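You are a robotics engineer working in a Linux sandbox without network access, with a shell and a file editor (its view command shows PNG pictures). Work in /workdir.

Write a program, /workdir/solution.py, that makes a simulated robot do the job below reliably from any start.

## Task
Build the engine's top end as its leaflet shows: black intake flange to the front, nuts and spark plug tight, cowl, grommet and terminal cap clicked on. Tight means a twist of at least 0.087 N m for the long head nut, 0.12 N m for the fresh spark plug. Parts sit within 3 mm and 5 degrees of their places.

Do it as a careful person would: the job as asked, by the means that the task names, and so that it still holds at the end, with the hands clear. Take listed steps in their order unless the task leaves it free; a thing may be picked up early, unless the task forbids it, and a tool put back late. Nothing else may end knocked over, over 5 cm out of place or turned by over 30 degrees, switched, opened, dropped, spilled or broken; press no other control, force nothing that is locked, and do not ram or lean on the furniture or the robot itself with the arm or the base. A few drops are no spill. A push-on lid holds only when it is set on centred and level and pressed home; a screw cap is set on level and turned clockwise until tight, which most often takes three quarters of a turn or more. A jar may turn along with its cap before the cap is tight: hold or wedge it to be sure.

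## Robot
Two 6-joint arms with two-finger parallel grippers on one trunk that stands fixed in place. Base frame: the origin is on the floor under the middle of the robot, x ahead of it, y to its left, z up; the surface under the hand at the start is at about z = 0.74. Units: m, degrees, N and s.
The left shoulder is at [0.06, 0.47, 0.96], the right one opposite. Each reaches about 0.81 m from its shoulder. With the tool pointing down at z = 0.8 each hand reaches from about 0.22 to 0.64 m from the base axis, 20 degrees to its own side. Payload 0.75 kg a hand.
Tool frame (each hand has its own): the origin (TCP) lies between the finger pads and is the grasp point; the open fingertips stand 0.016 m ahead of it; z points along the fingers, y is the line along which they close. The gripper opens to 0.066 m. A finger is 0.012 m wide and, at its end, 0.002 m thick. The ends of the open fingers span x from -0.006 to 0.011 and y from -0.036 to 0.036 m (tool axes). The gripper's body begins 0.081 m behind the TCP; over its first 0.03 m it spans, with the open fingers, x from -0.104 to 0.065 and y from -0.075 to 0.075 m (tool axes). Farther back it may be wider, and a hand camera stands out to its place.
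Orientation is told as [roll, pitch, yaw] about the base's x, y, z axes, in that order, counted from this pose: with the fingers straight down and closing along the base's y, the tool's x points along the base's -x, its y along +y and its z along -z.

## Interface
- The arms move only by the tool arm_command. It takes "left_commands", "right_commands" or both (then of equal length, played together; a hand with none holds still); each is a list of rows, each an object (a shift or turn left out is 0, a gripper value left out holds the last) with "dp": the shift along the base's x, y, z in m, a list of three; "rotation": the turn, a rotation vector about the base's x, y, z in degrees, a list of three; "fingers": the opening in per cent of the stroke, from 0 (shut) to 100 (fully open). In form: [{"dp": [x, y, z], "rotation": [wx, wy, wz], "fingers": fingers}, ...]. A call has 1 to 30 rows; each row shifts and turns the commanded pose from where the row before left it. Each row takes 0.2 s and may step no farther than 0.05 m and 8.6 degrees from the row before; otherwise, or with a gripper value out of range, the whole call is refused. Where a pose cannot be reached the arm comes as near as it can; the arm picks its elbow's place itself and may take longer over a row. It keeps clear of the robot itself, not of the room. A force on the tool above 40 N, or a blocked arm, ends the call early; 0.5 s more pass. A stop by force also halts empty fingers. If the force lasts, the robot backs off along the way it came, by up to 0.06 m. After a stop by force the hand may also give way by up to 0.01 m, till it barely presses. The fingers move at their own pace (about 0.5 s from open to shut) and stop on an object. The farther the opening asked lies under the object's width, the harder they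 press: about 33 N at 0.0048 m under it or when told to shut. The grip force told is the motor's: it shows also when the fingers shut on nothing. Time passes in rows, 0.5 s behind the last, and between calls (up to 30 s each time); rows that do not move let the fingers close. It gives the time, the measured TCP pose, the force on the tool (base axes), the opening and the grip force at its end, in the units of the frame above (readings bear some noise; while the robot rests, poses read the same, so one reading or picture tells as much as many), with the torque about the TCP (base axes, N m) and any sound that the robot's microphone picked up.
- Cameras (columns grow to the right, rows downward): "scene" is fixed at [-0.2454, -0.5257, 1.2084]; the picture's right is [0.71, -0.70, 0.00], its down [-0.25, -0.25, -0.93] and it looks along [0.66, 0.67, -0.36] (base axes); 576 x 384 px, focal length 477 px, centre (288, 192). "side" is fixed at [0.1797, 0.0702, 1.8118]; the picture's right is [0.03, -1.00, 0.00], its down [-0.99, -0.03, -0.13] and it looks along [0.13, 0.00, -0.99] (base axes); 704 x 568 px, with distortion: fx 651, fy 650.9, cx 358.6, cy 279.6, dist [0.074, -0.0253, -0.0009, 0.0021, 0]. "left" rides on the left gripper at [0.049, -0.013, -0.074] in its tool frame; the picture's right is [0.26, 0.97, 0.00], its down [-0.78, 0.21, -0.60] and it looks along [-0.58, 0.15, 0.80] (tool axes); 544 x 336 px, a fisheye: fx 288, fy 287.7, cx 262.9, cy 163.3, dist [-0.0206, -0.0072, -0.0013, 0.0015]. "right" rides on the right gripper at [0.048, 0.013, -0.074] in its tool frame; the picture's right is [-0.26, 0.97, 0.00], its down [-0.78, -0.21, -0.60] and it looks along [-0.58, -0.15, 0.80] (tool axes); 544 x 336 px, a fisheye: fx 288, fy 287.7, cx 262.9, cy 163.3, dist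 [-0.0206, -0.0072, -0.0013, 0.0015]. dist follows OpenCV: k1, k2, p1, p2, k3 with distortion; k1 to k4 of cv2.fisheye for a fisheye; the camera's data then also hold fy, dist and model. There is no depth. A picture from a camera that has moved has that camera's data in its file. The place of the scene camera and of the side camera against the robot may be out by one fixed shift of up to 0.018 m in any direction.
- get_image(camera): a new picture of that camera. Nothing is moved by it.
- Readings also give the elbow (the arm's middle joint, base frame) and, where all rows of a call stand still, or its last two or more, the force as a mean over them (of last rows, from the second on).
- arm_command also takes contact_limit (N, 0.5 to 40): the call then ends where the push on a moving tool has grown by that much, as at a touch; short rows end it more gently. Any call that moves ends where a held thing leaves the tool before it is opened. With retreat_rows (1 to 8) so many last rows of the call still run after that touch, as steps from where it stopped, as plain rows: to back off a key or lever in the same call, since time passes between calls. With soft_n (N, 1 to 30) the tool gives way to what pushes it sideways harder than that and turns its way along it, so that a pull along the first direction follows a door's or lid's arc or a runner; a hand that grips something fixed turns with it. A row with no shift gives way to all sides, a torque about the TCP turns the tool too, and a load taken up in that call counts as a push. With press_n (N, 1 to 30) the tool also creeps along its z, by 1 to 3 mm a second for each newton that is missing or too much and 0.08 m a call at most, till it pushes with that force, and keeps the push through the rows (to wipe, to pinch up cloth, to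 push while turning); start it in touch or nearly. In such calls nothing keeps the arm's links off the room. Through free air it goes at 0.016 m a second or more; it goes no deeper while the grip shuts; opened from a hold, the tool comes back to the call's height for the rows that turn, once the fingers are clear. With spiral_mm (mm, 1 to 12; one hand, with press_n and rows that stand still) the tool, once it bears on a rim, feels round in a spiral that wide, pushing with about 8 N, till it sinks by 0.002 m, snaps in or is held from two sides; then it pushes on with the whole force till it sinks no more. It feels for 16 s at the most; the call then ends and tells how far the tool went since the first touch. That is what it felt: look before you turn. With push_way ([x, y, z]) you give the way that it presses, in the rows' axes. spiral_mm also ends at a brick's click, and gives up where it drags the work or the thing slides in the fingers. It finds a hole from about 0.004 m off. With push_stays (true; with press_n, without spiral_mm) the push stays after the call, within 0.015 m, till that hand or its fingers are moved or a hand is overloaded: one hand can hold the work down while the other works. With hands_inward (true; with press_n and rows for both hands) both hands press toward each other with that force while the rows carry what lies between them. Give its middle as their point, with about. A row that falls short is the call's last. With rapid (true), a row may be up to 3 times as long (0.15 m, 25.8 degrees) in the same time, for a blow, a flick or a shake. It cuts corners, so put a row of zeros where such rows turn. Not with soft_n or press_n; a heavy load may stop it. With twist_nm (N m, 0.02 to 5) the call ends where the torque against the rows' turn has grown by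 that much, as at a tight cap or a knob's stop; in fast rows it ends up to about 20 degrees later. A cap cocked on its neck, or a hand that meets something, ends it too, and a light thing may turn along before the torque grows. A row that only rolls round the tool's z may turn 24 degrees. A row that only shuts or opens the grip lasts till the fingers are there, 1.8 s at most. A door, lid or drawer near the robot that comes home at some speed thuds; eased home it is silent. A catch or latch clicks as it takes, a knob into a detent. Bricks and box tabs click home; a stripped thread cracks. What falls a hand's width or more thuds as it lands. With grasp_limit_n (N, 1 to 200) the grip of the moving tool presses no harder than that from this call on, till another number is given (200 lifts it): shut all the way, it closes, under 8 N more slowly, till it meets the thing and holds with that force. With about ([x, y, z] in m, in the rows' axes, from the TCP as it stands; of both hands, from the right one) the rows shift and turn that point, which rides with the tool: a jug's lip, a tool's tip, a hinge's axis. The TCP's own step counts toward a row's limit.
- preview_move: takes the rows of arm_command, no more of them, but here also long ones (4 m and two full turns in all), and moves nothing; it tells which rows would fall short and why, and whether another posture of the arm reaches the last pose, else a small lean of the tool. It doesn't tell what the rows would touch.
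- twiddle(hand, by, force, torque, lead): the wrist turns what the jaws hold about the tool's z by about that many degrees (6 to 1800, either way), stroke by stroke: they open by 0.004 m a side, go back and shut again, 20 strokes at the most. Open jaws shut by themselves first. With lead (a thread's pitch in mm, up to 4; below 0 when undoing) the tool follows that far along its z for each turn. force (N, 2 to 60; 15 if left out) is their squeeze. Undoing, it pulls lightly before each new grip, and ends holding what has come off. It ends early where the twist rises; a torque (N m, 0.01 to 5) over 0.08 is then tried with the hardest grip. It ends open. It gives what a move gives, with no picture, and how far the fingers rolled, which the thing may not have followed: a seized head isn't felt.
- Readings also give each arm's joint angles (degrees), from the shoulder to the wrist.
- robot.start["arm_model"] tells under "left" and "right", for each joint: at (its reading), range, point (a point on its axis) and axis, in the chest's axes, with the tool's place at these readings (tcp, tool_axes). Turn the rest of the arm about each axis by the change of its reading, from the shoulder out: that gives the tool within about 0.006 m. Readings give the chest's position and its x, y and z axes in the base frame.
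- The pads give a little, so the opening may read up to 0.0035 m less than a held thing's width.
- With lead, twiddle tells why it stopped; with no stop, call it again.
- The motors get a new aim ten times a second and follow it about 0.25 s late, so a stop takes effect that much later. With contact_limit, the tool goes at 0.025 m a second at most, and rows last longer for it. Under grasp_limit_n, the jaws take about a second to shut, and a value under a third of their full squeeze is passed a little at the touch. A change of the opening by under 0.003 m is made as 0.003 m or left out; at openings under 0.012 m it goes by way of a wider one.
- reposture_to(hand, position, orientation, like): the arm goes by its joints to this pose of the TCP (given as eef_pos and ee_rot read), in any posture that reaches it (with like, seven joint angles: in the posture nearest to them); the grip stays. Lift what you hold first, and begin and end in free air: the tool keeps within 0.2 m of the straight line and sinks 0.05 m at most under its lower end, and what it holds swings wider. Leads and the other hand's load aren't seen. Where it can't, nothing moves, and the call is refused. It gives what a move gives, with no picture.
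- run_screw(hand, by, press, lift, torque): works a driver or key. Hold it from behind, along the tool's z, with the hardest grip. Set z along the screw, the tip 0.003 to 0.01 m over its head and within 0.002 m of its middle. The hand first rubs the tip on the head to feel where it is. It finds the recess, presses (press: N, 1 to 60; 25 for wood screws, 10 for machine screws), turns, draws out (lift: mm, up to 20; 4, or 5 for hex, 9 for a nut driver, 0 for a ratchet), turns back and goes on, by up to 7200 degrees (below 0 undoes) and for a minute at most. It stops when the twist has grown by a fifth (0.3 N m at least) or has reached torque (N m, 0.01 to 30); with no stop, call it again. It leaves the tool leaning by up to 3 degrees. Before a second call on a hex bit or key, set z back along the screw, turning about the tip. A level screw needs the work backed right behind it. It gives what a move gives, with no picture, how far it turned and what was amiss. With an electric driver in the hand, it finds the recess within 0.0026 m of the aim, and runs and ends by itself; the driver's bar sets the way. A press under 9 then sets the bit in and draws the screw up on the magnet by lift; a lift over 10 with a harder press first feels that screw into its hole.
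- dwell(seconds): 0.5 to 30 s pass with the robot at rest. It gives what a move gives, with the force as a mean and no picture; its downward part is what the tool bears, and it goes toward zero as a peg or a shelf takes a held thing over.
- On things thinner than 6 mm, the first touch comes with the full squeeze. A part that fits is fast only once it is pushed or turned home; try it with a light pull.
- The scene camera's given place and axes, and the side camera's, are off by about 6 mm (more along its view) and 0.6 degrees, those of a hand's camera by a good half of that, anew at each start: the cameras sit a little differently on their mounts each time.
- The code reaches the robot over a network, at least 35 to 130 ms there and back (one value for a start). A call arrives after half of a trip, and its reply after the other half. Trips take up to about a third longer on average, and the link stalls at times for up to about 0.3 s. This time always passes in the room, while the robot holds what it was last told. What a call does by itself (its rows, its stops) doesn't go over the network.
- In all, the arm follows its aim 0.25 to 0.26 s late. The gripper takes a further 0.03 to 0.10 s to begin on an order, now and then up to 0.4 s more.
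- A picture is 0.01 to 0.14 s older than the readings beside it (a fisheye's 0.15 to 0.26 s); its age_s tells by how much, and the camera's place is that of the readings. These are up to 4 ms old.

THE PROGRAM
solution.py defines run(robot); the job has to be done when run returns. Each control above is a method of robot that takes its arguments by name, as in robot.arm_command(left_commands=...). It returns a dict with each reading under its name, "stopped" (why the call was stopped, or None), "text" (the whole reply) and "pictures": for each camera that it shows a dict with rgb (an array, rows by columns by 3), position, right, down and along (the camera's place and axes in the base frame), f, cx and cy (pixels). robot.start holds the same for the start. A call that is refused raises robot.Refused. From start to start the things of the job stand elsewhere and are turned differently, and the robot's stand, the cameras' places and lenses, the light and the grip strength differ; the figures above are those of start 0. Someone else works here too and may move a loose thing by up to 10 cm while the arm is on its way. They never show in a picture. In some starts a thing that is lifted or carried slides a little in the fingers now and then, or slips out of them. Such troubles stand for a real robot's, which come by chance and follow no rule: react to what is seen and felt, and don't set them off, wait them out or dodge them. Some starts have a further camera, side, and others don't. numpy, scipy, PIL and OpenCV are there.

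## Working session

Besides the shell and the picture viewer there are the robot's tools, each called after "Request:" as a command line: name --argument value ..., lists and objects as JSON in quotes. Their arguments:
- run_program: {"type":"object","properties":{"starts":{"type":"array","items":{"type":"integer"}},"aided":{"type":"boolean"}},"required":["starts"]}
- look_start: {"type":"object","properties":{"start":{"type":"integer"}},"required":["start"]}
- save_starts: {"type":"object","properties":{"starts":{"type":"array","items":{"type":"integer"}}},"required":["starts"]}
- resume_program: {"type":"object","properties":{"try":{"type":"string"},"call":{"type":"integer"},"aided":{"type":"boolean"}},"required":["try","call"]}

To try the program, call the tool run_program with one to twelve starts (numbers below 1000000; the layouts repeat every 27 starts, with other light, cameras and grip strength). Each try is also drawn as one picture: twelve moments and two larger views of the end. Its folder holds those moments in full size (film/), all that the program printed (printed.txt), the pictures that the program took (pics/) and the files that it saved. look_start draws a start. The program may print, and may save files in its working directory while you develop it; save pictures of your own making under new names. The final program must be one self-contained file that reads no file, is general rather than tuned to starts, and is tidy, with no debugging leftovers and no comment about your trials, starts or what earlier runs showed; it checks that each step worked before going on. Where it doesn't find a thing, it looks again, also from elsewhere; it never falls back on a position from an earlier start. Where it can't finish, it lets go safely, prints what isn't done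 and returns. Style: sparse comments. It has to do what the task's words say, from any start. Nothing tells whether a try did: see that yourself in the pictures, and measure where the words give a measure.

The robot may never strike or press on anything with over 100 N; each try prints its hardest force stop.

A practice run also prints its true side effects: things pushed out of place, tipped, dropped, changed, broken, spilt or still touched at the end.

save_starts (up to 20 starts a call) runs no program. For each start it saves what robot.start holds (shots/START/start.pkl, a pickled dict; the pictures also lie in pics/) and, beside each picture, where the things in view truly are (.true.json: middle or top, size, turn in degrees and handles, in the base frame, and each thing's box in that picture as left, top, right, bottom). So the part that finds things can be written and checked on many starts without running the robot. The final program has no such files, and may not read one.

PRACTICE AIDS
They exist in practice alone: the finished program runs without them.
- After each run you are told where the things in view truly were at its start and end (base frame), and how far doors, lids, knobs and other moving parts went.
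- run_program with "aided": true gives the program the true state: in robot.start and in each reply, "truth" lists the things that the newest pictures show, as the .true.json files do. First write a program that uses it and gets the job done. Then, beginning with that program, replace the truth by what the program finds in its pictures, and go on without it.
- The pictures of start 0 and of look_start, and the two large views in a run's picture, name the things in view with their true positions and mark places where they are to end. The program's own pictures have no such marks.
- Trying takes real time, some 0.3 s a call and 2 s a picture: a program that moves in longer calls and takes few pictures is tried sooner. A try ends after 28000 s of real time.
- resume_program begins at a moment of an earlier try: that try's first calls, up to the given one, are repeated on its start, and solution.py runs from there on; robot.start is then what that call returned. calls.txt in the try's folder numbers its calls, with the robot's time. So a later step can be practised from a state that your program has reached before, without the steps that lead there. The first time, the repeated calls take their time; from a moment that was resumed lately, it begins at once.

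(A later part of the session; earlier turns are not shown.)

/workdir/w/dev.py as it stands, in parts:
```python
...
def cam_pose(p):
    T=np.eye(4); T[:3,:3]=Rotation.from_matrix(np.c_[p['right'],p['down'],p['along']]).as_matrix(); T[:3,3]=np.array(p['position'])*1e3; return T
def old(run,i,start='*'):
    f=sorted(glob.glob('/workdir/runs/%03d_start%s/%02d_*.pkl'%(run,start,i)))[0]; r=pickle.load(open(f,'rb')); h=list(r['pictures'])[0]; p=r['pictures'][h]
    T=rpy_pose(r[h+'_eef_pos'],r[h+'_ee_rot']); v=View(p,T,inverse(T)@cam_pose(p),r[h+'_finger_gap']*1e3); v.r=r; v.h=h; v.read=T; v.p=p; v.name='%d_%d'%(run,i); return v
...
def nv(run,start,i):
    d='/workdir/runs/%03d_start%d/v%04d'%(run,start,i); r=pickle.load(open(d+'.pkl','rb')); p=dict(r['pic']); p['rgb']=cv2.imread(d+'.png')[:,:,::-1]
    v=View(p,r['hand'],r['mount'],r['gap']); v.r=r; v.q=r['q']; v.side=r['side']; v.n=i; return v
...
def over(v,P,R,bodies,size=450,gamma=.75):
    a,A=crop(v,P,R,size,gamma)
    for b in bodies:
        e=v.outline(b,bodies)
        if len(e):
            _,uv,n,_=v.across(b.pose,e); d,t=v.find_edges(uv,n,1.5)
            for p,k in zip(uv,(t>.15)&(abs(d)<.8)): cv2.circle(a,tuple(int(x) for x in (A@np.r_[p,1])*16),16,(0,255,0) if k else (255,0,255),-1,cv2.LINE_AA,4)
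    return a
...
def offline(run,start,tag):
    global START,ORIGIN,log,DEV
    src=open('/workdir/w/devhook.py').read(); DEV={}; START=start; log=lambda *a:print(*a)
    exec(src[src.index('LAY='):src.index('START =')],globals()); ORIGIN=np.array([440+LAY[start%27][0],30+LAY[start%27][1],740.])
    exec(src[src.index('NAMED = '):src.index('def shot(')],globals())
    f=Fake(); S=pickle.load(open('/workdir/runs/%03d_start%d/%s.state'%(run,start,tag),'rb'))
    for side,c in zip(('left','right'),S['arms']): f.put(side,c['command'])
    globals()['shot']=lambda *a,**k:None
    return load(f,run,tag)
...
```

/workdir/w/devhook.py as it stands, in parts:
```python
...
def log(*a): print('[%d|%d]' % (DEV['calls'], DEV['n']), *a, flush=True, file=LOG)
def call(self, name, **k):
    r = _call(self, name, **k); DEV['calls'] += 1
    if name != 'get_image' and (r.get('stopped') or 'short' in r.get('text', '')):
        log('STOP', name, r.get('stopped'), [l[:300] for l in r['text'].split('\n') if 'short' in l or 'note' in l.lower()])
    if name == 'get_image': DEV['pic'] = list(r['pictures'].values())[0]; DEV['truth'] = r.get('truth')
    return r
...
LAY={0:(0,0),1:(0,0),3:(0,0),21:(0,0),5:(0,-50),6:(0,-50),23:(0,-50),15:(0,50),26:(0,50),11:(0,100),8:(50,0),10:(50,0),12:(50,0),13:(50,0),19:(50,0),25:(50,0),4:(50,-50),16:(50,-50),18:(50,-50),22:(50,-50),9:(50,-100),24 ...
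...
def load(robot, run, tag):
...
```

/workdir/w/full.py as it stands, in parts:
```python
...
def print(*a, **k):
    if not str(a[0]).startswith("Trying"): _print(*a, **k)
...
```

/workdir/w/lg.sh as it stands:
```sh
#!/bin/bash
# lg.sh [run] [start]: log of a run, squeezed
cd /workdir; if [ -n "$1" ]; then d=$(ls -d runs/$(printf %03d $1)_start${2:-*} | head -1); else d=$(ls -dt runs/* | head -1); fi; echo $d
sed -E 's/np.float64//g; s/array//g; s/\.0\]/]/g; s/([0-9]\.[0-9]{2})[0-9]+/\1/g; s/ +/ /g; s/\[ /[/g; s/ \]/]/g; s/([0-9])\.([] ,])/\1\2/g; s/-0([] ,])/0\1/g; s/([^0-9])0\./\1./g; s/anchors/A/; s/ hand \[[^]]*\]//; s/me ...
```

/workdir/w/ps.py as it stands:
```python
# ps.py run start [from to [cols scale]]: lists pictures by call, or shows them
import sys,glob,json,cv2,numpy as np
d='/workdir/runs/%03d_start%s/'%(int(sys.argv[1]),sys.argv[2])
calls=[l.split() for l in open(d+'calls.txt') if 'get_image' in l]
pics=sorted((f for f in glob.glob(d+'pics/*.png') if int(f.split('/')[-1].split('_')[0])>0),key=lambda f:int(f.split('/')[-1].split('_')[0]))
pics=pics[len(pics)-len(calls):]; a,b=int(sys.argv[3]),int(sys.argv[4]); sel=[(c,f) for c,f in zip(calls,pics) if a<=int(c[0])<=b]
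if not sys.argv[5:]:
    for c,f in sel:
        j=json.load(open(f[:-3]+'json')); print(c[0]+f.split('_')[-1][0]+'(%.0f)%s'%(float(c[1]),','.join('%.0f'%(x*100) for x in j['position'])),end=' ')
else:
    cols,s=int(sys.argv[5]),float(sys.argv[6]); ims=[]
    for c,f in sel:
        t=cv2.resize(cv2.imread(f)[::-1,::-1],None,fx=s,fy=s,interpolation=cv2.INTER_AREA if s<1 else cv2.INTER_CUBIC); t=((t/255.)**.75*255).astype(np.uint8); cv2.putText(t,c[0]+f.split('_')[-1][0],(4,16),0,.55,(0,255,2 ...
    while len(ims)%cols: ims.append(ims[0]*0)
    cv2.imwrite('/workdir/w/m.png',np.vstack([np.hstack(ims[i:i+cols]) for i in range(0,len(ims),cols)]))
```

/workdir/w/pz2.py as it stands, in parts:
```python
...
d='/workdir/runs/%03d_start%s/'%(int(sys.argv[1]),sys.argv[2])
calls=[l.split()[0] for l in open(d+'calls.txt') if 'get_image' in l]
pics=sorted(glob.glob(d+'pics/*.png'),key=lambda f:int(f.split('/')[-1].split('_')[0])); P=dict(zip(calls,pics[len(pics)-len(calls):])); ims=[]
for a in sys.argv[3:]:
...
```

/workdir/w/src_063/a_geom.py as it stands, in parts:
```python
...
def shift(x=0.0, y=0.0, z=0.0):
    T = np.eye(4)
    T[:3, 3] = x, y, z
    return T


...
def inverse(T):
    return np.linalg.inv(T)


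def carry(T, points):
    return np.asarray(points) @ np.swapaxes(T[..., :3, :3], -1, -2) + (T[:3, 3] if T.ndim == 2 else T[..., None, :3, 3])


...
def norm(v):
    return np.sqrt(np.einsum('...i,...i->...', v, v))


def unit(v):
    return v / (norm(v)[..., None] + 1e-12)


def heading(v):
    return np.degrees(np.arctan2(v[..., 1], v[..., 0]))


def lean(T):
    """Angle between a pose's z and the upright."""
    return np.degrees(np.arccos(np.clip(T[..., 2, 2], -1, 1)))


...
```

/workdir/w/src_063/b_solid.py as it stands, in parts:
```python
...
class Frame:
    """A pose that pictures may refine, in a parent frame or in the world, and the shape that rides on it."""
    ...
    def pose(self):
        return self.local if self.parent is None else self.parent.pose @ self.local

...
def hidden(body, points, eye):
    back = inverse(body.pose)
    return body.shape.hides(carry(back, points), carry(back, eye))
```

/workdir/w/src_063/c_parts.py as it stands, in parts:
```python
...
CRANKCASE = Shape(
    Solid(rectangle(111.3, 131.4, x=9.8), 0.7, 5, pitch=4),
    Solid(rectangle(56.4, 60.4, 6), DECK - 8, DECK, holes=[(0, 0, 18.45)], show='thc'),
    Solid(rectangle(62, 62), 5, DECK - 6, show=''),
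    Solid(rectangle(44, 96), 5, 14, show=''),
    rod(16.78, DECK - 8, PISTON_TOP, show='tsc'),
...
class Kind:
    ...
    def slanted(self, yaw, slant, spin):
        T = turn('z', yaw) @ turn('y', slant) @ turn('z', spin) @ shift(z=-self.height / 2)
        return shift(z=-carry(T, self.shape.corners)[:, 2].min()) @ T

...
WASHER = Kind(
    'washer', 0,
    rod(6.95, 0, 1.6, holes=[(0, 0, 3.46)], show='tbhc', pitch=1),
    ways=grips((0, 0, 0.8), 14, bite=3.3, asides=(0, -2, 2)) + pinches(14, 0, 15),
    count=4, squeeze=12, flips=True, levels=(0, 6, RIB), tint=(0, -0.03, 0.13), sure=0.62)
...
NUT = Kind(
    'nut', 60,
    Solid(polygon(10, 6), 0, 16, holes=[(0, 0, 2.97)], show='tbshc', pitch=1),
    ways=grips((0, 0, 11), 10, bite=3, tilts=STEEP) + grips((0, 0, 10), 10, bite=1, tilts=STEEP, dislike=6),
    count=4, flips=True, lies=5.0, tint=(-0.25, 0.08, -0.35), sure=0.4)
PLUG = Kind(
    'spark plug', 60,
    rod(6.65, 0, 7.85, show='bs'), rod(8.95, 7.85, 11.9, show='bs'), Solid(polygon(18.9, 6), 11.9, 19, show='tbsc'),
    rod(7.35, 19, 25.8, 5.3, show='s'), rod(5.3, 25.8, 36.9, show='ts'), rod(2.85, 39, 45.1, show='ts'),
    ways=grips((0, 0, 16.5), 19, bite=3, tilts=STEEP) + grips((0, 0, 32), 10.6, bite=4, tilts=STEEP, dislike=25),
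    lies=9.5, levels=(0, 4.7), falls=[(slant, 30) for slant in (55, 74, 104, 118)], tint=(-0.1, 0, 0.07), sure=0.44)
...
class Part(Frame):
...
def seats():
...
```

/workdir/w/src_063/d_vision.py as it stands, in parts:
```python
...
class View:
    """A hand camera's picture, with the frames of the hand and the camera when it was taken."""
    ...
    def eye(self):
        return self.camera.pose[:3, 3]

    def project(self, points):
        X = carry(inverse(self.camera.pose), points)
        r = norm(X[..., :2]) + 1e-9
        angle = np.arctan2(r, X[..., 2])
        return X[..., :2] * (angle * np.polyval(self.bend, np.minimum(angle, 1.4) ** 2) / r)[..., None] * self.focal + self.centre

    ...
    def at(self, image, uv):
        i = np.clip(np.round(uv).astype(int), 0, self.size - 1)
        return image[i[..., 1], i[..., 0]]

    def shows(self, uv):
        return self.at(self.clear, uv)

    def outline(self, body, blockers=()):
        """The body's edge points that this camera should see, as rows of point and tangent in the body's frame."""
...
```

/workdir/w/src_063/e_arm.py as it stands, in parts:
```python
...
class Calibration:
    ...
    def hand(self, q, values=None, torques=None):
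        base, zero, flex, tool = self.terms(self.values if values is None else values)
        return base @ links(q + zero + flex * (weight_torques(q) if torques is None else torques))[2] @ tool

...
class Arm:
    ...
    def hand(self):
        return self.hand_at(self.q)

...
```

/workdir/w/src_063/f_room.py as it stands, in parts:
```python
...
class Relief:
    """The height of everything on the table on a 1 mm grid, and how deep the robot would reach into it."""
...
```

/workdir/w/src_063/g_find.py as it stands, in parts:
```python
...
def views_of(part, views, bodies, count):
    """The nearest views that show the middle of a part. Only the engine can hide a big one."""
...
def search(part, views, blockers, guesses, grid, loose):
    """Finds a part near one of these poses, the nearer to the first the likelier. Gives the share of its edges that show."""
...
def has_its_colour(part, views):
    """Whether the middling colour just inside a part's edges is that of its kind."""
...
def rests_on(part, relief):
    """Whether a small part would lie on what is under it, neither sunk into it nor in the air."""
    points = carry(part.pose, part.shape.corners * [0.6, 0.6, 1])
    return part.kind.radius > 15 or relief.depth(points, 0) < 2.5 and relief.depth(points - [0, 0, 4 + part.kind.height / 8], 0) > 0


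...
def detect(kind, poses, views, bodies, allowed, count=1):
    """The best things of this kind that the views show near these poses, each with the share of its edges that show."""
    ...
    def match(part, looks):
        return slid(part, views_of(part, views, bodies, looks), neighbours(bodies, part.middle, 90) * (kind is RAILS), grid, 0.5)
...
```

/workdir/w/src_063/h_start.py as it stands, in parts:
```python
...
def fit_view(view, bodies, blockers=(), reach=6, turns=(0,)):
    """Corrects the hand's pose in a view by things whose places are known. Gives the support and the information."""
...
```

```bash
cd /workdir && for a in "56 279 551" "56 281 589" "57 301 645" "57 311 464" "58 328 1030" "59 504 617" "59 505 503" "59 530 700" "61 584 811"; do set -- $a; echo "-- $a"; w/lg.sh $1 $2 | awk -v c=$3 -F'[[|]' '$2>=c' | grep -E "plan| M |hover|land" | awk '/plan/{p=$0} /hover 0/{f=1; print p; print m} / M /{m=$0} f&&!/hover/{print; n++} n>=2{exit}' | sed -E 's/^\[[0-9|]*\] //; s/cost.*pick [0-9]*//; s/ A [.0-9 ]*grip/ grip/; s/F \[[^]]*\] TRUE/TRUE/' | cut -c1-150; done
```

```text
-- 56 279 551
plan washer right  way 10 w 14 end 0 tilt 0 
M .58/60 .52/67 grip [-3.8 -7.7 -.8 -.1 0 .3] at [-20.3 -19.6 165.7] lean 8.9 gap 13.4 TRUE[-20 -19 166] err[-.3 -.7 .5] tilt 4
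land 0 [-.1 0 0] [-.4 1.7 3.9] q2 27 lively 5.2 F [-6 -6 3]
M .73/60 .43/56 grip [2.4 11 .5 -.3 0 .5] at [-20.2 -18 155.9] lean 4.3 gap 13.4 TRUE[-20 -18 157] err[-.2 .1 -.3] tilt 7
-- 56 281 589
plan washer left  way 10 w 14 end 0 tilt 0 
M .77/62 .38/60 grip [-.5 -.9 -.6 -.1 0 .2] at [-19.9 20.1 165.5] lean .9 gap 13.4 TRUE[-20 20 166] err[.1 .1 .3] tilt 2
land 0 [-.4 .1 -.2] [-.2 -2 2.8] q2 80 lively 5.2 F [-3 3 2]
M .49/59 .44/54 grip [-3.2 0 -.1 -.2 .1 -1.1] at [-20 17.6 155.7] lean 3.2 gap 13.0 TRUE[-21 18 157] err[.9 -.4 -.5] tilt 14
-- 57 301 645
plan washer right  way 6 w 14 end 0 tilt 24 
M .53/58 .53/34 grip [.1 -2.3 -.1 -.1 0 -.1] at [-19.6 19.8 165.4] lean 1.9 gap 13.4 TRUE[-19 20 166] err[-.6 -.2 .2] tilt 7
land 0 [.4 -.2 -.4] [1.8 -.3 4.9] q2 52 lively 5.6 F [4 6 2]
M .75/59 .29/35 grip [.6 -1.6 .4 -.1 .2 .3] at [-18 19.5 157.5] lean 1.4 gap 13.4 TRUE[-18 19 158] err[0 .5 .3] tilt 5
-- 57 311 464
plan washer right  way 19 w 14 end 3 tilt 54 
M .70/53 .53/64 grip [-.2 .2 .5 -.1 -.2 .2] at [19.5 20.4 165.2] lean .6 gap 13.3 TRUE[19 21 166] err[.5 -.5 0] tilt 7
land 1 [0 -.4 -.6] [1.3 .2 3.9] q2 48 lively 5.6 F [-4 -5 2]
M .00/0 .61/70 grip [-.1 -7.9 .3 -.1 .5 -.2] at [20.7 20.5 156.7] lean 8.4 gap 13.4 TRUE[20 21 158] err[.6 -.6 -.5] tilt 8
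-- 58 328 1030
plan washer right  way 14 w 14 end 1 tilt 24 
M .35/17 .63/68 grip [.2 1 -.2 .1 0 0] at [20.9 18.7 165.5] lean .9 gap 13.3 F [6 7 0] unseen
land 1 [-.2 .3 .2] [-.5 2.1 4.5] q2 49 lively 5.3 F [-6 -6 3]
M .55/29 .68/68 grip [1.8 0 -.8 -.1 .2 0] at [19.3 22.6 157.2] lean 2.4 gap 13.3 F [-5 -6 1] unseen
-- 59 504 617
plan washer right  way 6 w 14 end 0 tilt 24 
M .70/56 .52/31 grip [2.8 -.1 1.4 0 -.2 0] at [-20.1 20.7 166.3] lean 3.4 gap 13.3 TRUE[-20 21 166] err[-.1 -.3 1.1] tilt 7
land 0 [.1 .2 -.2] [2.1 -.3 5.2] q2 47 lively 5.8 F [5 7 2]
M .83/58 .39/31 grip [.6 -1.9 -.2 -.1 0 .2] at [-17.8 19.9 157.5] lean 1.5 gap 13.3 TRUE[-18 20 158] err[.2 -.1 .3] tilt 4
-- 59 505 503
plan washer right  way 13 w 14 end 0 tilt 18 
M .77/57 .40/67 grip [1.5 .8 -.6 0 -.2 .1] at [-19.8 -19.1 165.2] lean 1.7 gap 13.4 TRUE[-20 -19 166] err[.2 -.1 0] tilt 2
land 2 [.1 -.2 .8] [-1 2.1 3.7] q2 49 lively 5.3 F [-5 -6 3]
M .83/59 .49/67 grip [-1.3 .3 .3 -.2 0 -.2] at [-20.8 -17.9 156.9] lean 1.5 gap 13.4 TRUE[-21 -18 158] err[.2 .1 -.3] tilt 1
-- 59 530 700
plan washer right  way 16 w 14 end 0 tilt 36 
M .73/59 .48/65 grip [.5 -1.5 -.7 -.7 0 1.3] at [-19.9 -20 161] lean 1.5 gap 13.5 TRUE[-20 -20 162] err[0 0 -.2] tilt 1
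land 1 [-.1 -.4 -.3] [2.1 -.9 3.7] q2 35 lively 5.3 F [-4 -4 3]
M .68/57 .57/65 grip [1.9 -2 -1.5 -.6 -.1 -.5] at [-17.9 -20.8 157.3] lean 3.6 gap 13.2 TRUE[-18 -21 158] err[0 .2 .1] tilt 4
-- 61 584 811
plan washer right  way 40 w 14 end 7 tilt 54 
M .70/56 .50/56 grip [-.2 0 .3 .3 -.3 -.4] at [18.7 20.1 164.3] lean .5 gap 12.6 TRUE[19 22 166] err[-.3 -1.9 -.9] tilt 8
land 3 [-.5 .3 0] [.5 1 3.7] q2 48 lively 5.6 F [-8 -8 3]
M .65/37 .56/57 grip [-.7 .9 1.5 -.5 .2 .2] at [20.4 21.4 156.7] lean 1.6 gap 12.6 TRUE[20 23 158] err[.4 -1.6 -.5] tilt 7
```

```bash
cd /workdir && cat >> w/dev.py <<'E'
def raw(run,start,call,gap=66.,like=None):
    """a view of a final-build try, with the hand roughly where the readings put it"""
    import json
    src=open('/workdir/w/devhook.py').read(); exec(src[src.index('LAY='):src.index('START =')],globals()); O=np.array([440+LAY[start%27][0],30+LAY[start%27][1],740.])
    d='/workdir/runs/%03d_start%s/'%(run,start); calls=[int(l.split()[0]) for l in open(d+'calls.txt') if 'get_image' in l]
    pics=sorted(glob.glob(d+'pics/*.png'),key=lambda f:int(f.split('/')[-1].split('_')[0])); f=dict(zip(calls,pics[len(pics)-len(calls):]))[call]
    p=json.load(open(f[:-3]+'json')); p['rgb']=cv2.imread(f)[:,:,::-1]; side=f.split('_')[-1][:-4]
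    mount=[v for v in (nv(62,600,3),nv(62,600,20)) if v.side==side][0].r['mount']
    v=View(p,shift(*-O)@cam_pose(p)@inverse(mount),mount,gap); v.n=call; v.side=side; return v
def built(n):
    out=[Frame(np.eye(4),CRANKCASE)]
    for s in seats()[:n]: p=Part(s.kind,s.pose); p.mounted=True; out.append(p)
    return out
def anchor(v,stack):
    for reach in (60,30,12): s=fit_view(v,stack,reach=reach,turns=np.arange(-9,10,3) if reach>20 else (0,))[0]
    return s
E
cat > w/x1.py <<'E'
exec(open('w/dev.py').read()); log=print
S=built(4); V=[raw(63,1007,c) for c in (1361,1365,1515,1519)]
print([round(anchor(v,S),2) for v in V])
for vs in (V[:2],V[2:]):
    plug=detect(PLUG,[shift(-49+dx,-130+dy)@r for r in PLUG.rests for dx in (-8,8) for dy in (-8,8)],vs,S,lambda p:True); print([(s,p.middle) for s,p in plug]); B=S+[plug[0][1]]
    f=detect(NUT,[shift(-68+dx,-118+dy)@r for r in NUT.rests for dx in (-8,8) for dy in (-8,8)],vs,B,lambda p:True); surf=Relief(B,np.full(Relief.SIZE,-.01,np.float32))
    print([(s,p.middle,lean(p.pose),rests_on(p,surf)) for s,p in f])
    for v in vs: v.im=over(v,f[0][1].middle,35,[f[0][1],plug[0][1]],320)
cv2.imwrite('w/m.png',np.hstack([v.im for v in V]))
E
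python w/x1.py
```

```text
[np.float64(0.63), np.float64(0.56), np.float64(0.84), np.float64(0.83)]
[(np.float64(0.6848249027237354), array([ -49.12, -130.11,    8.5 ]))]
[(np.float64(0.4295774647887324), array([ -50.65, -108.33,    5.2 ]), np.float64(90.21616079015268), np.False_)]
[(np.float64(0.5989010989010989), array([ -50.17, -130.26,    9.6 ]))]
[(np.float64(0.42105263157894735), array([ -50.58, -107.64,    5.45]), np.float64(87.87425032334232), np.True_)]
```

View /workdir/w/m.png

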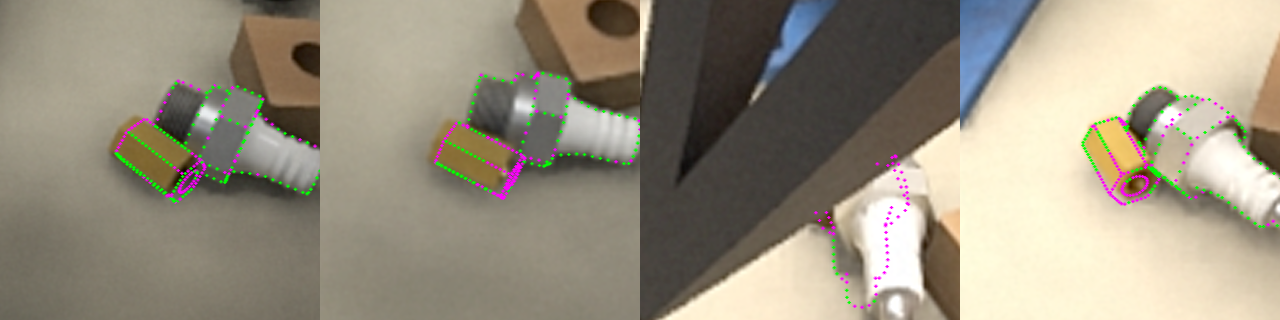

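```bash
cd /workdir && python w/ps.py 63 1002 720 880; cat > w/x2.py <<'E'
exec(open('w/dev.py').read()); log=print
S=built(4); calls=[int(l.split()[0]) for l in open('runs/063_start1002/calls.txt') if 'get_image' in l and 720<int(l.split()[0])<880]
V=[]; P=np.array([-55,-23,6.5])
for c in calls:
    v=raw(63,1002,c)
    if norm(v.eye-P)<300 and v.shows(v.project(P)) and anchor(v,S)>.55: V.append(v)
print([(v.n,round(norm(v.eye-P))) for v in V]); pickle.dump([(v.n,v.hand.local) for v in V],open('w/x2.pkl','wb'))
ims=[]
for vs in (V[:4],V[-4:]):
    f=detect(WASHER,[shift(*P[:2])@WASHER.slanted(y,90,0) for y in range(0,180,12)],vs,S,lambda p:True); print([(s,p.middle,lean(p.pose),heading(p.pose[:,2]),has_its_colour(p,views_of(p,vs,S,3))) for s,p in f])
    p=f[0][1] if f else Part(WASHER,shift(*P[:2])@WASHER.slanted(115,90,0))
    ims.append(np.hstack([over(v,P,20,[p],320) for v in vs]))
cv2.imwrite('w/m.png',np.vstack(ims))
E
python w/x2.py; grep -h "examine nut" runs/0[56]*/log.txt | python -c "
import sys,re,numpy as np
T=[];F=[]
for l in sys.stdin:
    m=re.search(r'float64\(([\d.]+)\)',l); e=re.search(r'err\[(.*?)\]',l)
    if m: (T if e and np.linalg.norm(np.array(e[1].split(),float))<4 else F).append(float(m[1]))
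print(len(T),sorted(T)[:25],np.median(T)); print(sorted(F))"
```

```text
726l(917)35,8,100 733r(928)36,-8,100 737r(933)42,-7,100 742r(941)28,-15,91 746r(945)27,-18,91 750r(950)28,-23,91 754r(955)27,-26,91 759r(962)58,-21,88 763r(968)51,-5,90 767r(973)58,-21,90 774l(985)29,59,90 778l(989)27,61,91 782l(994)28,58,90 787l(1002)27,9,101 791l(1007)28,23,101 795l(1012)27,34,101 799l(1016)40,35,102 803l(1020)40,21,101 807l(1025)43,9,99 811l(1029)51,27,101 815l(1035)53,33,101 822r(1044)29,-6,102 826r(1049)27,-16,102 830r(1054)28,-28,102 834r(1059)39,-26,102 838r(1064)41,-17,102 842r(1068)50,-17,98 846r(1072)48,-15,102 850r(1076)52,-30,102 857l(1089)36,11,96 861l(1095)38,10,98 868r(1106)32,-1,97 872r(1111)38,-9,97 876r(1116)40,-8,97 [(733, 264), (857, 248), (872, 239)]
[(np.float64(0.9242424242424242), array([-45.77, -27.32,   6.92]), np.float64(83.38761958504818), np.float64(0.6749414350003111), np.False_)]
[(np.float64(0.9242424242424242), array([-45.77, -27.32,   6.92]), np.float64(83.38761958504818), np.float64(0.6749414350003111), np.False_)]
304 [0.6, 0.65, 0.65, 0.66, 0.66, 0.66, 0.66, 0.67, 0.68, 0.69, 0.69, 0.7, 0.7, 0.7, 0.71, 0.71, 0.71, 0.71, 0.71, 0.71, 0.71, 0.72, 0.72, 0.72, 0.73] 0.8
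[0.4, 0.41, 0.42, 0.42, 0.42, 0.42, 0.44, 0.45, 0.45, 0.48, 0.49, 0.53, 0.53, 0.54, 0.6, 0.7, 0.73, 0.74, 0.75, 0.75, 0.75, 0.75, 0.76, 0.77, 0.78, 0.78, 0.78, 0.79, 0.79, 0.8, 0.8, 0.8, 0.8, 0.81, 0.82, 0.82, 0.82, 0.82, 0.84, 0.84, 0.85, 0.85, 0.87, 0.92]
```

View /workdir/w/m.png

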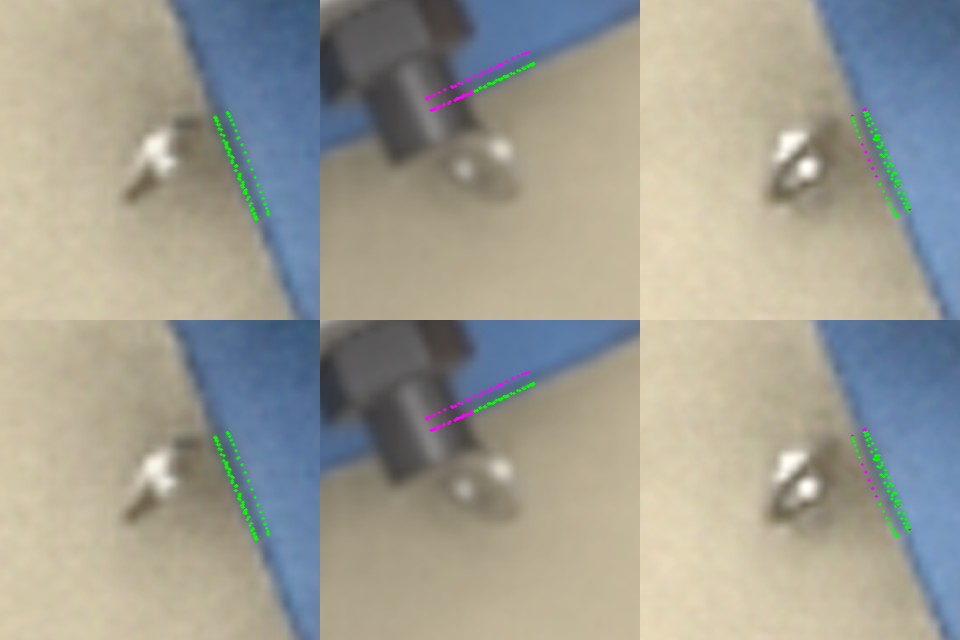

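```bash
cd /workdir && cat > w/x3.py <<'E'
exec(open('w/dev.py').read()); log=print
import re,random
def contrast(part, views, d=1.5):
    out=[np.zeros((1,3))]
    for view in views:
        edges = view.outline(part)
        P = carry(part.pose, edges[:, :3])
        side = unit(np.cross(P - view.eye, edges[:, 3:] @ part.pose[:3, :3].T))
        A,B=P+d*side,P-d*side; a,b=(hidden(part, X + 60 * unit(X - view.eye), view.eye) for X in (A,B))
        D=(view.at(view.tints, view.project(A))-view.at(view.tints, view.project(B)))*(a*1.-b)[:,None]
        out.append(D[a!=b])
    D=np.concatenate(out); return [round(float((D[:,2]<-t).mean()),2) for t in (.08,.15,.25)]
T=[];F=[]
for d in sorted(glob.glob('runs/0[56]*_start*')):
    try: lines=open(d+'/log.txt').read().split('\n')
    except: continue
    for l in lines:
        m=re.match(r'\[\d+\|(\d+)\] examine nut \w+ \[\(np.float64\(([\d.]+)\).*TRUE\[(.*?)\] err\[(.*?)\]',l)
        if m:
            P=np.array(m[3].split(),float); e=np.array(m[4].split(),float); r=(int(d[5:8]),int(d.split('start')[-1]),int(m[1]),float(m[2]),P+e)
            if norm(e)<4 and r[3]<.71: T.append(r)
            elif norm(e)>=4 and r[3]<.62: F.append(r)
ims=[]
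for tag,L in (('T',T),('F',F)):
  for run,s,n,sup,P in L:
    try: vs=[nv(run,s,n-2),nv(run,s,n-1)]
    except Exception: continue
    NUT.sure=.3; f=detect(NUT,[shift(*P[:2],max(P[2]-8,0)*(P[2]>10))@r for r in NUT.rests],vs,[],lambda p:True)
    if f: print(tag,run,s,n,sup,round(f[0][0],2),P.round(),contrast(f[0][1],vs)); ims+=[over(vs[1],P,25,[f[0][1]],160)]*(tag=='F')
while len(ims)%8: ims.append(ims[0]*0)
cv2.imwrite('w/m.png',np.vstack([np.hstack(ims[i:i+8]) for i in range(0,len(ims),8)]))
S=built(4); V=[raw(63,1007,c) for c in (1361,1365)]; [anchor(v,S) for v in V]
f=detect(NUT,[shift(-52,-108)@r for r in NUT.rests],V,S,lambda p:True); print(f[0][0],contrast(f[0][1],V))
E
python w/x3.py
```

```text
T 52 245 200 0.7 0.71 [  18. -108.    4.] [0.99, 0.99, 0.98]
T 52 251 173 0.66 0.65 [-106. -236.    8.] [0.77, 0.73, 0.68]
T 52 251 197 0.6 0.58 [-74. -41.   7.] [0.83, 0.69, 0.61]
T 52 264 189 0.66 0.66 [-210. -166.    8.] [0.94, 0.93, 0.86]
T 52 264 200 0.7 0.7 [-198. -202.    5.] [1.0, 1.0, 0.96]
T 56 287 185 0.7 0.7 [-194. -154.    8.] [0.9, 0.84, 0.77]
T 58 344 83 0.66 0.66 [-190. -193.    8.] [0.89, 0.77, 0.7]
T 58 344 151 0.65 0.64 [-116. -217.    5.] [0.87, 0.79, 0.76]
T 59 530 188 0.65 0.65 [-125. -102.    8.] [0.99, 0.98, 0.92]
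T 60 564 83 0.67 0.69 [ -73. -240.    6.] [1.0, 0.99, 0.97]
T 60 564 100 0.66 0.73 [  -3. -100.    8.] [0.9, 0.75, 0.72]
T 61 569 87 0.69 0.69 [-65. -85.   5.] [0.99, 0.98, 0.93]
T 61 569 112 0.69 0.69 [  18. -107.    5.] [0.99, 0.99, 0.98]
T 61 576 132 0.68 0.67 [-103.  -65.    5.] [0.99, 0.99, 0.97]
F 57 310 196 0.4 0.35 [ -90. -160.    6.] [0.47, 0.47, 0.46]
F 57 314 205 0.42 0.42 [  -5. -104.    4.] [0.49, 0.49, 0.49]
F 60 549 246 0.42 0.4 [-95.  38.   5.] [0.55, 0.53, 0.44]
F 60 564 193 0.53 0.54 [-184.   26.    5.] [0.62, 0.57, 0.56]
F 60 564 196 0.45 0.45 [-184.   24.    5.] [0.63, 0.56, 0.55]
F 60 564 199 0.42 0.41 [-188.   24.    4.] [0.31, 0.26, 0.24]
F 61 576 182 0.44 0.39 [-97.  33.   4.] [0.54, 0.48, 0.42]
F 61 588 100 0.42 0.42 [-164.   32.    5.] [0.61, 0.57, 0.54]
F 61 591 186 0.53 0.53 [-197.   25.    5.] [0.71, 0.68, 0.65]
0.6830985915492958 [1.0, 1.0, 0.98]
```

View /workdir/w/m.png

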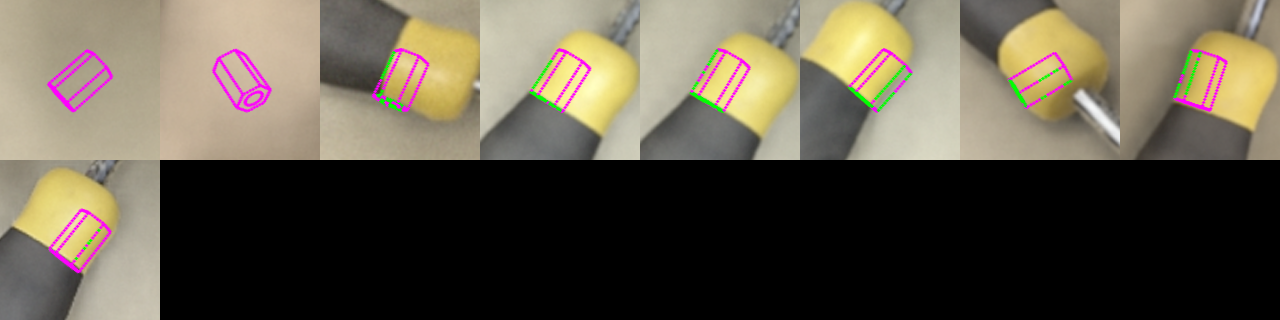

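```bash
cd /workdir/w; wc -l src/*; cat src/j_bench.py
```

```text
   140 src/a_geom.py
   134 src/b_solid.py
   258 src/c_parts.py
   200 src/d_vision.py
   272 src/e_arm.py
   150 src/f_room.py
   233 src/g_find.py
   123 src/h_start.py
   213 src/j_bench.py
   123 src/k_plan.py
   345 src/m_hands.py
   172 src/n_run.py
  2363 total


# ---------------------------------------------------------------- the table

class Bench:
    """What is known of the table, and the looks that keep it known."""
    WHOLE = [(x, y) for ys in ((80, 210, 340), (-40, -150, -260)) for i, x in enumerate((-160, -30, 100)) for y in ys[::(-1) ** i]]

    def __init__(self, rig):
        self.rig, self.engine, self.things = rig, Frame(np.eye(4), CRANKCASE), []
        self.unknown, self.unseen = np.ones((2,) + GROUND.shape[:2], bool)
        self.last_seen, self.dropped, self.hunts, self.mirages, self.tried = {}, {}, {}, [], []
        x = np.arange(Relief.SIZE[0]) + Relief.CORNER[0]
        self.floor = np.tile(np.clip(2.3 * (x[:, None] - 140), 70, 280), Relief.SIZE[1]).astype(np.float32)

    def bodies(self, without=()):
        return [self.engine] + [p for p in self.things if p.parent is None and p not in without]

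    def stack(self):
        return [self.engine] + [p for p in self.things if p.mounted]

    def loose(self, *kinds):
        return [p for p in self.things if p.kind in kinds and not p.mounted]

    def next_to(self, part):
        """The nearest loose part that stands close to this one and has not been moved yet."""
        gaps = {p: norm((p.middle - part.middle)[:2]) - p.kind.radius - part.kind.radius
                for p in self.loose(*set(KINDS) - set(HOLDERS)) if p is not part and not p.staged}
        return min(gaps, key=gaps.get) if min(gaps.values(), default=99) < 15 else None

    def relief(self, without=()):
        return Relief(self.bodies(without), self.floor)

    def surface(self, kind):
        """The relief of all that a part of this kind may lie on."""
        return Relief(self.bodies(self.loose(kind, BLOCK if kind is PLUG else kind)), np.full(Relief.SIZE, -0.01, np.float32))

    def forget(self, part, dropped=False):
        self.last_seen[part.kind] = part.middle[:2]
        if dropped:
            self.dropped[part.kind] = part.middle[:2]
        self.things.remove(part)

    def park(self, arm):
        if not arm.is_parked:
            travel(arm, arm.parked, self.relief())

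    def vantage(self, arm, target, distance, elevation, azimuth, relief):
        """Takes the best picture of the target that the arm can, the azimuth counted from its own side."""
        azimuth += heading(target - arm.base[:3, 3])
        poses, grid = camera_poses(arm, target, distance + np.array([0, 20, 45, 80, 130]), np.arange(20, 91, 5),
                                   azimuth + np.arange(-45, 46, 15), [0])
        Q = arm.calibration.joints(poses)
        cost = norm((grid - [distance, elevation, azimuth, 0]) / [2, 1, 1.5, 1]) + 999 * (joint_margin(Q) < 4)
        best = np.argsort(cost)[:min(150, (cost < 999).sum())]
        if len(best):
            best = best[(relief.reach_depth(arm, Q[best], 8) == 0) & (apart(arm, Q[best], self.rig.other(arm)) > 20)]
        for i in best[:40]:
            eye = carry(poses[i], arm.mount[:3, 3])
            if norm(target[:2]) < 50 or not any(hidden(body, target[None], eye).any() for body in self.stack()):
                travel(arm, Q[i], relief)
                return arm.look()
        return None

    def learn(self, view):
        """Improves an arm's calibration by a view that shows enough of the engine."""
        stack, hand = self.stack(), view.hand.local
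        if sum(len(view.outline(body, stack)) for body in stack) > 120:
            support, information = fit_view(view, stack, reach=8)
            if support > 0.6:
                view.arm.calibration.learn(view.q, view.hand.local, information)
                view.arm.trust(view)
                return True
        view.hand.local = hand
        return False

    def survey(self, spots, distance=280, anywhere=False, lost=None):
        """Looks down on these spots and takes in what stands round them."""
        views, relief = [], self.relief()
        for arm in self.rig.arms:
            mine = [spot for spot in spots if (spot[1] > 20) == (arm.side == 'left')]
            if mine:
                self.park(self.rig.other(arm))
                arm.fingers(WIDE)
            for i, spot in enumerate(mine):
                height = relief.depth(np.r_[spot, 0.0][None], 0) if anywhere and norm(spot) < 30 else 0.0
                view = self.vantage(arm, np.r_[spot, height], distance, 85, 30 * (-1) ** i, relief)
                if view:
                    self.learn(view)
                    views.append(view)
        for view in views:
            view.hand.local = view.arm.calibration.hand(view.q)
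        self.take_in(views, np.min([norm(GROUND - spot) for spot in spots], 0) < 0.5 * distance, anywhere, lost)

    def look_into_bumps(self):
        """Takes stock anew wherever a hand has met something, since things may have been moved."""
        while self.rig.bumps:
            spot = self.rig.bumps.pop()
            if norm(spot) > 60:
                self.things = [p for p in self.things if p.mounted or p.kind in HOLDERS or norm(p.middle[:2] - spot) > 140]
                self.survey(spot + rectangle(120, 120), 260)

    def take_in(self, views, area, anywhere=False, lost=None):
        seen, taken = footprints(views)
        self.unknown = np.where(seen & (area | self.unseen), taken, self.unknown) & ~covered([self.engine], 6)
        self.unseen &= ~seen
        ground = taken & area & on_table(self.unknown)
        for kind in KINDS:
            missing = kind.count - sum(p.kind is kind for p in self.things)
            if missing:
                found = self.pick_out(kind, missing, views, ground, area, anywhere and kind is lost, kind is lost)
                log('found', kind.name, [(round(s, 2), np.round(p.middle), round(lean(p.pose))) for s, p in found])
                for _, thing in found:
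                    if kind in HOLDERS:
                        thing.local = shift(*thing.pose[:2, 3]) @ turn('z', heading(thing.pose[:, 0]))
                    self.things.append(thing)
        self.unknown = without_shadows(self.unknown, covered(self.bodies(), 8))
        self.floor = clutter_heights(self.unknown, self.rig.left.base[0, 3] + 116)

    def attitudes(self, kind, odd):
        """The ways that a part may rest. Only a plug is ever found askew without having been dropped."""
        return kind.rests + kind.falls * (kind in self.dropped or odd and kind is PLUG)

    def pick_out(self, kind, count, views, ground, area, anywhere, lost):
        """Parts of a kind on the ground or on their holder, or else anywhere: on top of other things or leaning on them."""
        below, surface = self.loose(*SHARES_GROUND.get(kind, ())), self.surface(kind)
        tools = bulky(self.unknown & on_table(self.unknown) & ~covered(self.bodies(), 16)) & (kind is NUT)
        free = (ground & ~tools | covered(below) & area) & ~covered(self.bodies(below), 4)
        poses = placements(kind, self.attitudes(kind, lost), free)
        if anywhere:
            free = (ground & covered(self.bodies(), int(2 * kind.radius)) | covered(self.bodies(), 8) | tools) & area
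            rests = [rest for rest in self.attitudes(kind, lost) if carry(rest, kind.shape.corners)[:, 2].min() < 1]
            poses = list(placements(kind, rests[::len(rests) // 100 + 1], free))
            poses = [*draped(kind, poses, surface), *perched(kind, poses * (kind.radius < 15), surface)]

        def allowed(part):
            rivals = sum(p.kind is kind and norm(p.middle - part.middle) < 7 for p in self.mirages + 2 * self.things)
            return ((kind.radius > 15 or free[cell(part.middle)]) and rests_on(part, surface) and rivals < 2
                    and has_its_colour(part, views_of(part, views, self.bodies(), 3)))
        return [f for f in detect(kind, poses, views, self.bodies(), allowed, count) if f[0] > 0.82 * kind.sure or not lost]

    def leftovers(self, kind, count):
        """Close looks at the unknown patches of the table that come nearest to a part's size."""
        _, _, stats, middles = cv2.connectedComponentsWithStats(opened(self.unknown & on_table(self.unknown), 2).astype(np.uint8))
        misfit = np.abs(np.log(stats[:, cv2.CC_STAT_AREA] / covered([Part(kind, kind.rests[-1])], 4).sum()))
        for i in np.argsort(misfit)[:min(count, (misfit < 2).sum())]:
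            yield Relief.CORNER + CELL * middles[i, ::-1] + circle(12, count=3), 170, False

    def searches(self, kind):
        """Ever more thorough sets of spots to look at, each with the distance to look from, and whether to look on top of things."""
        for holder in self.loose(*SHARES_GROUND.get(kind, ())[:1]):
            yield carry(holder.pose, [(0, y * holder.kind.radius, 0) for y in np.linspace(-0.8, 0.8, 4)])[:, :2], 170, False
        yield from self.leftovers(kind, 2)
        yield np.add(self.WHOLE, (10, -25)), 280, False
        if kind in self.last_seen:
            yield self.dropped.setdefault(kind, self.last_seen[kind]) + circle(65, count=6), 230, True
            yield circle(24, count=4), 150, True
        yield from self.leftovers(kind, 8)
        yield np.add(self.WHOLE, 45), 240, False
        yield np.multiply(self.WHOLE, 1.45), 280, False
        yield np.add(self.WHOLE, -20), 250, True

    def find(self, kind):
        """The loose parts of a kind, searched for where none is known. After a false find, the search goes on."""
        if kind in self.last_seen and not self.loose(kind):
            self.survey(self.last_seen[kind] + rectangle(120, 120), 260, False, kind)
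        for search in () if self.loose(kind) else self.hunts.setdefault(kind, self.searches(kind)):
            self.survey(*search, kind)
            if self.loose(kind):
                break
        return self.loose(kind)

    def examine(self, arm, part):
        """Takes close looks at a resting part and finds its pose anew."""
        kind, relief = part.kind, self.relief()
        self.park(self.rig.other(arm))
        arm.fingers(WIDE)
        views = [self.vantage(arm, part.middle, 135 + kind.radius, *way, relief) for way in ((55, 40), (80, -20))]
        views = [view for view in views if view]
        poses, surface = [shift(*part.middle[:2]) @ rest for rest in self.attitudes(kind, bool(lean(part.pose) > 20))], self.surface(kind)
        if kind in self.dropped:
            poses += draped(kind, [T for T in poses if surface.depth(carry(T, kind.shape.corners), 0) > 2], surface)
        threaded = part.foot > DECK
        found = detect(kind, [part.pose] + poses, views, self.bodies([part]),
                       lambda p: threaded and norm(p.middle - part.middle) < 2.5 or rests_on(p, surface))
        log('examine', kind.name, arm.side, [(round(s, 2), p.middle - part.middle, round(lean(p.pose))) for s, p in found], error_of(found and found[0][1] or part))
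        if not found or kind is NUT and found[0][0] < 0.56:  # the nut driver's fluted handle comes near a nut
            shot(views, [part], part)
            self.forget(part)
            self.mirages.append(part)
            raise Trouble(f'the {kind.name} is no longer where it was')
        part.local = found[0][1].local
        self.hunts.pop(kind, None)
        if kind in MARKS:
            self.find_mark(arm, part, views, relief)
        fit(part, views, neighbours(self.bodies(), part.middle), spread(3, [2, 2, 1]))
        part.settle()
        shot(views, [part], part)
        for rack in self.loose(RACK) if kind is WASHER else ():
            part.local = part.local @ turn('z', heading(carry(inverse(part.pose), part.pose[:3, 3] + rack.pose[:3, 0])))
        return views

    def find_mark(self, arm, part, views, relief):
        place, reverse = MARKS[part.kind][:2]
        evidence = mark_evidence(part, views, self.bodies())
        for side in 0, 180, 35, 215, -35, 145:
            azimuth = wrapped(heading((part.pose @ place)[:, 2]) + side - heading(part.middle - arm.base[:3, 3]))
            if abs(evidence) < 0.25 and abs(azimuth) < 115:
                view = self.vantage(arm, part.middle, 140 + part.kind.radius, 40, azimuth, relief)
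                evidence += mark_evidence(part, [view] if view else [], self.bodies())
        log('mark', evidence)
        if evidence < 0:
            part.local = part.local @ reverse
```

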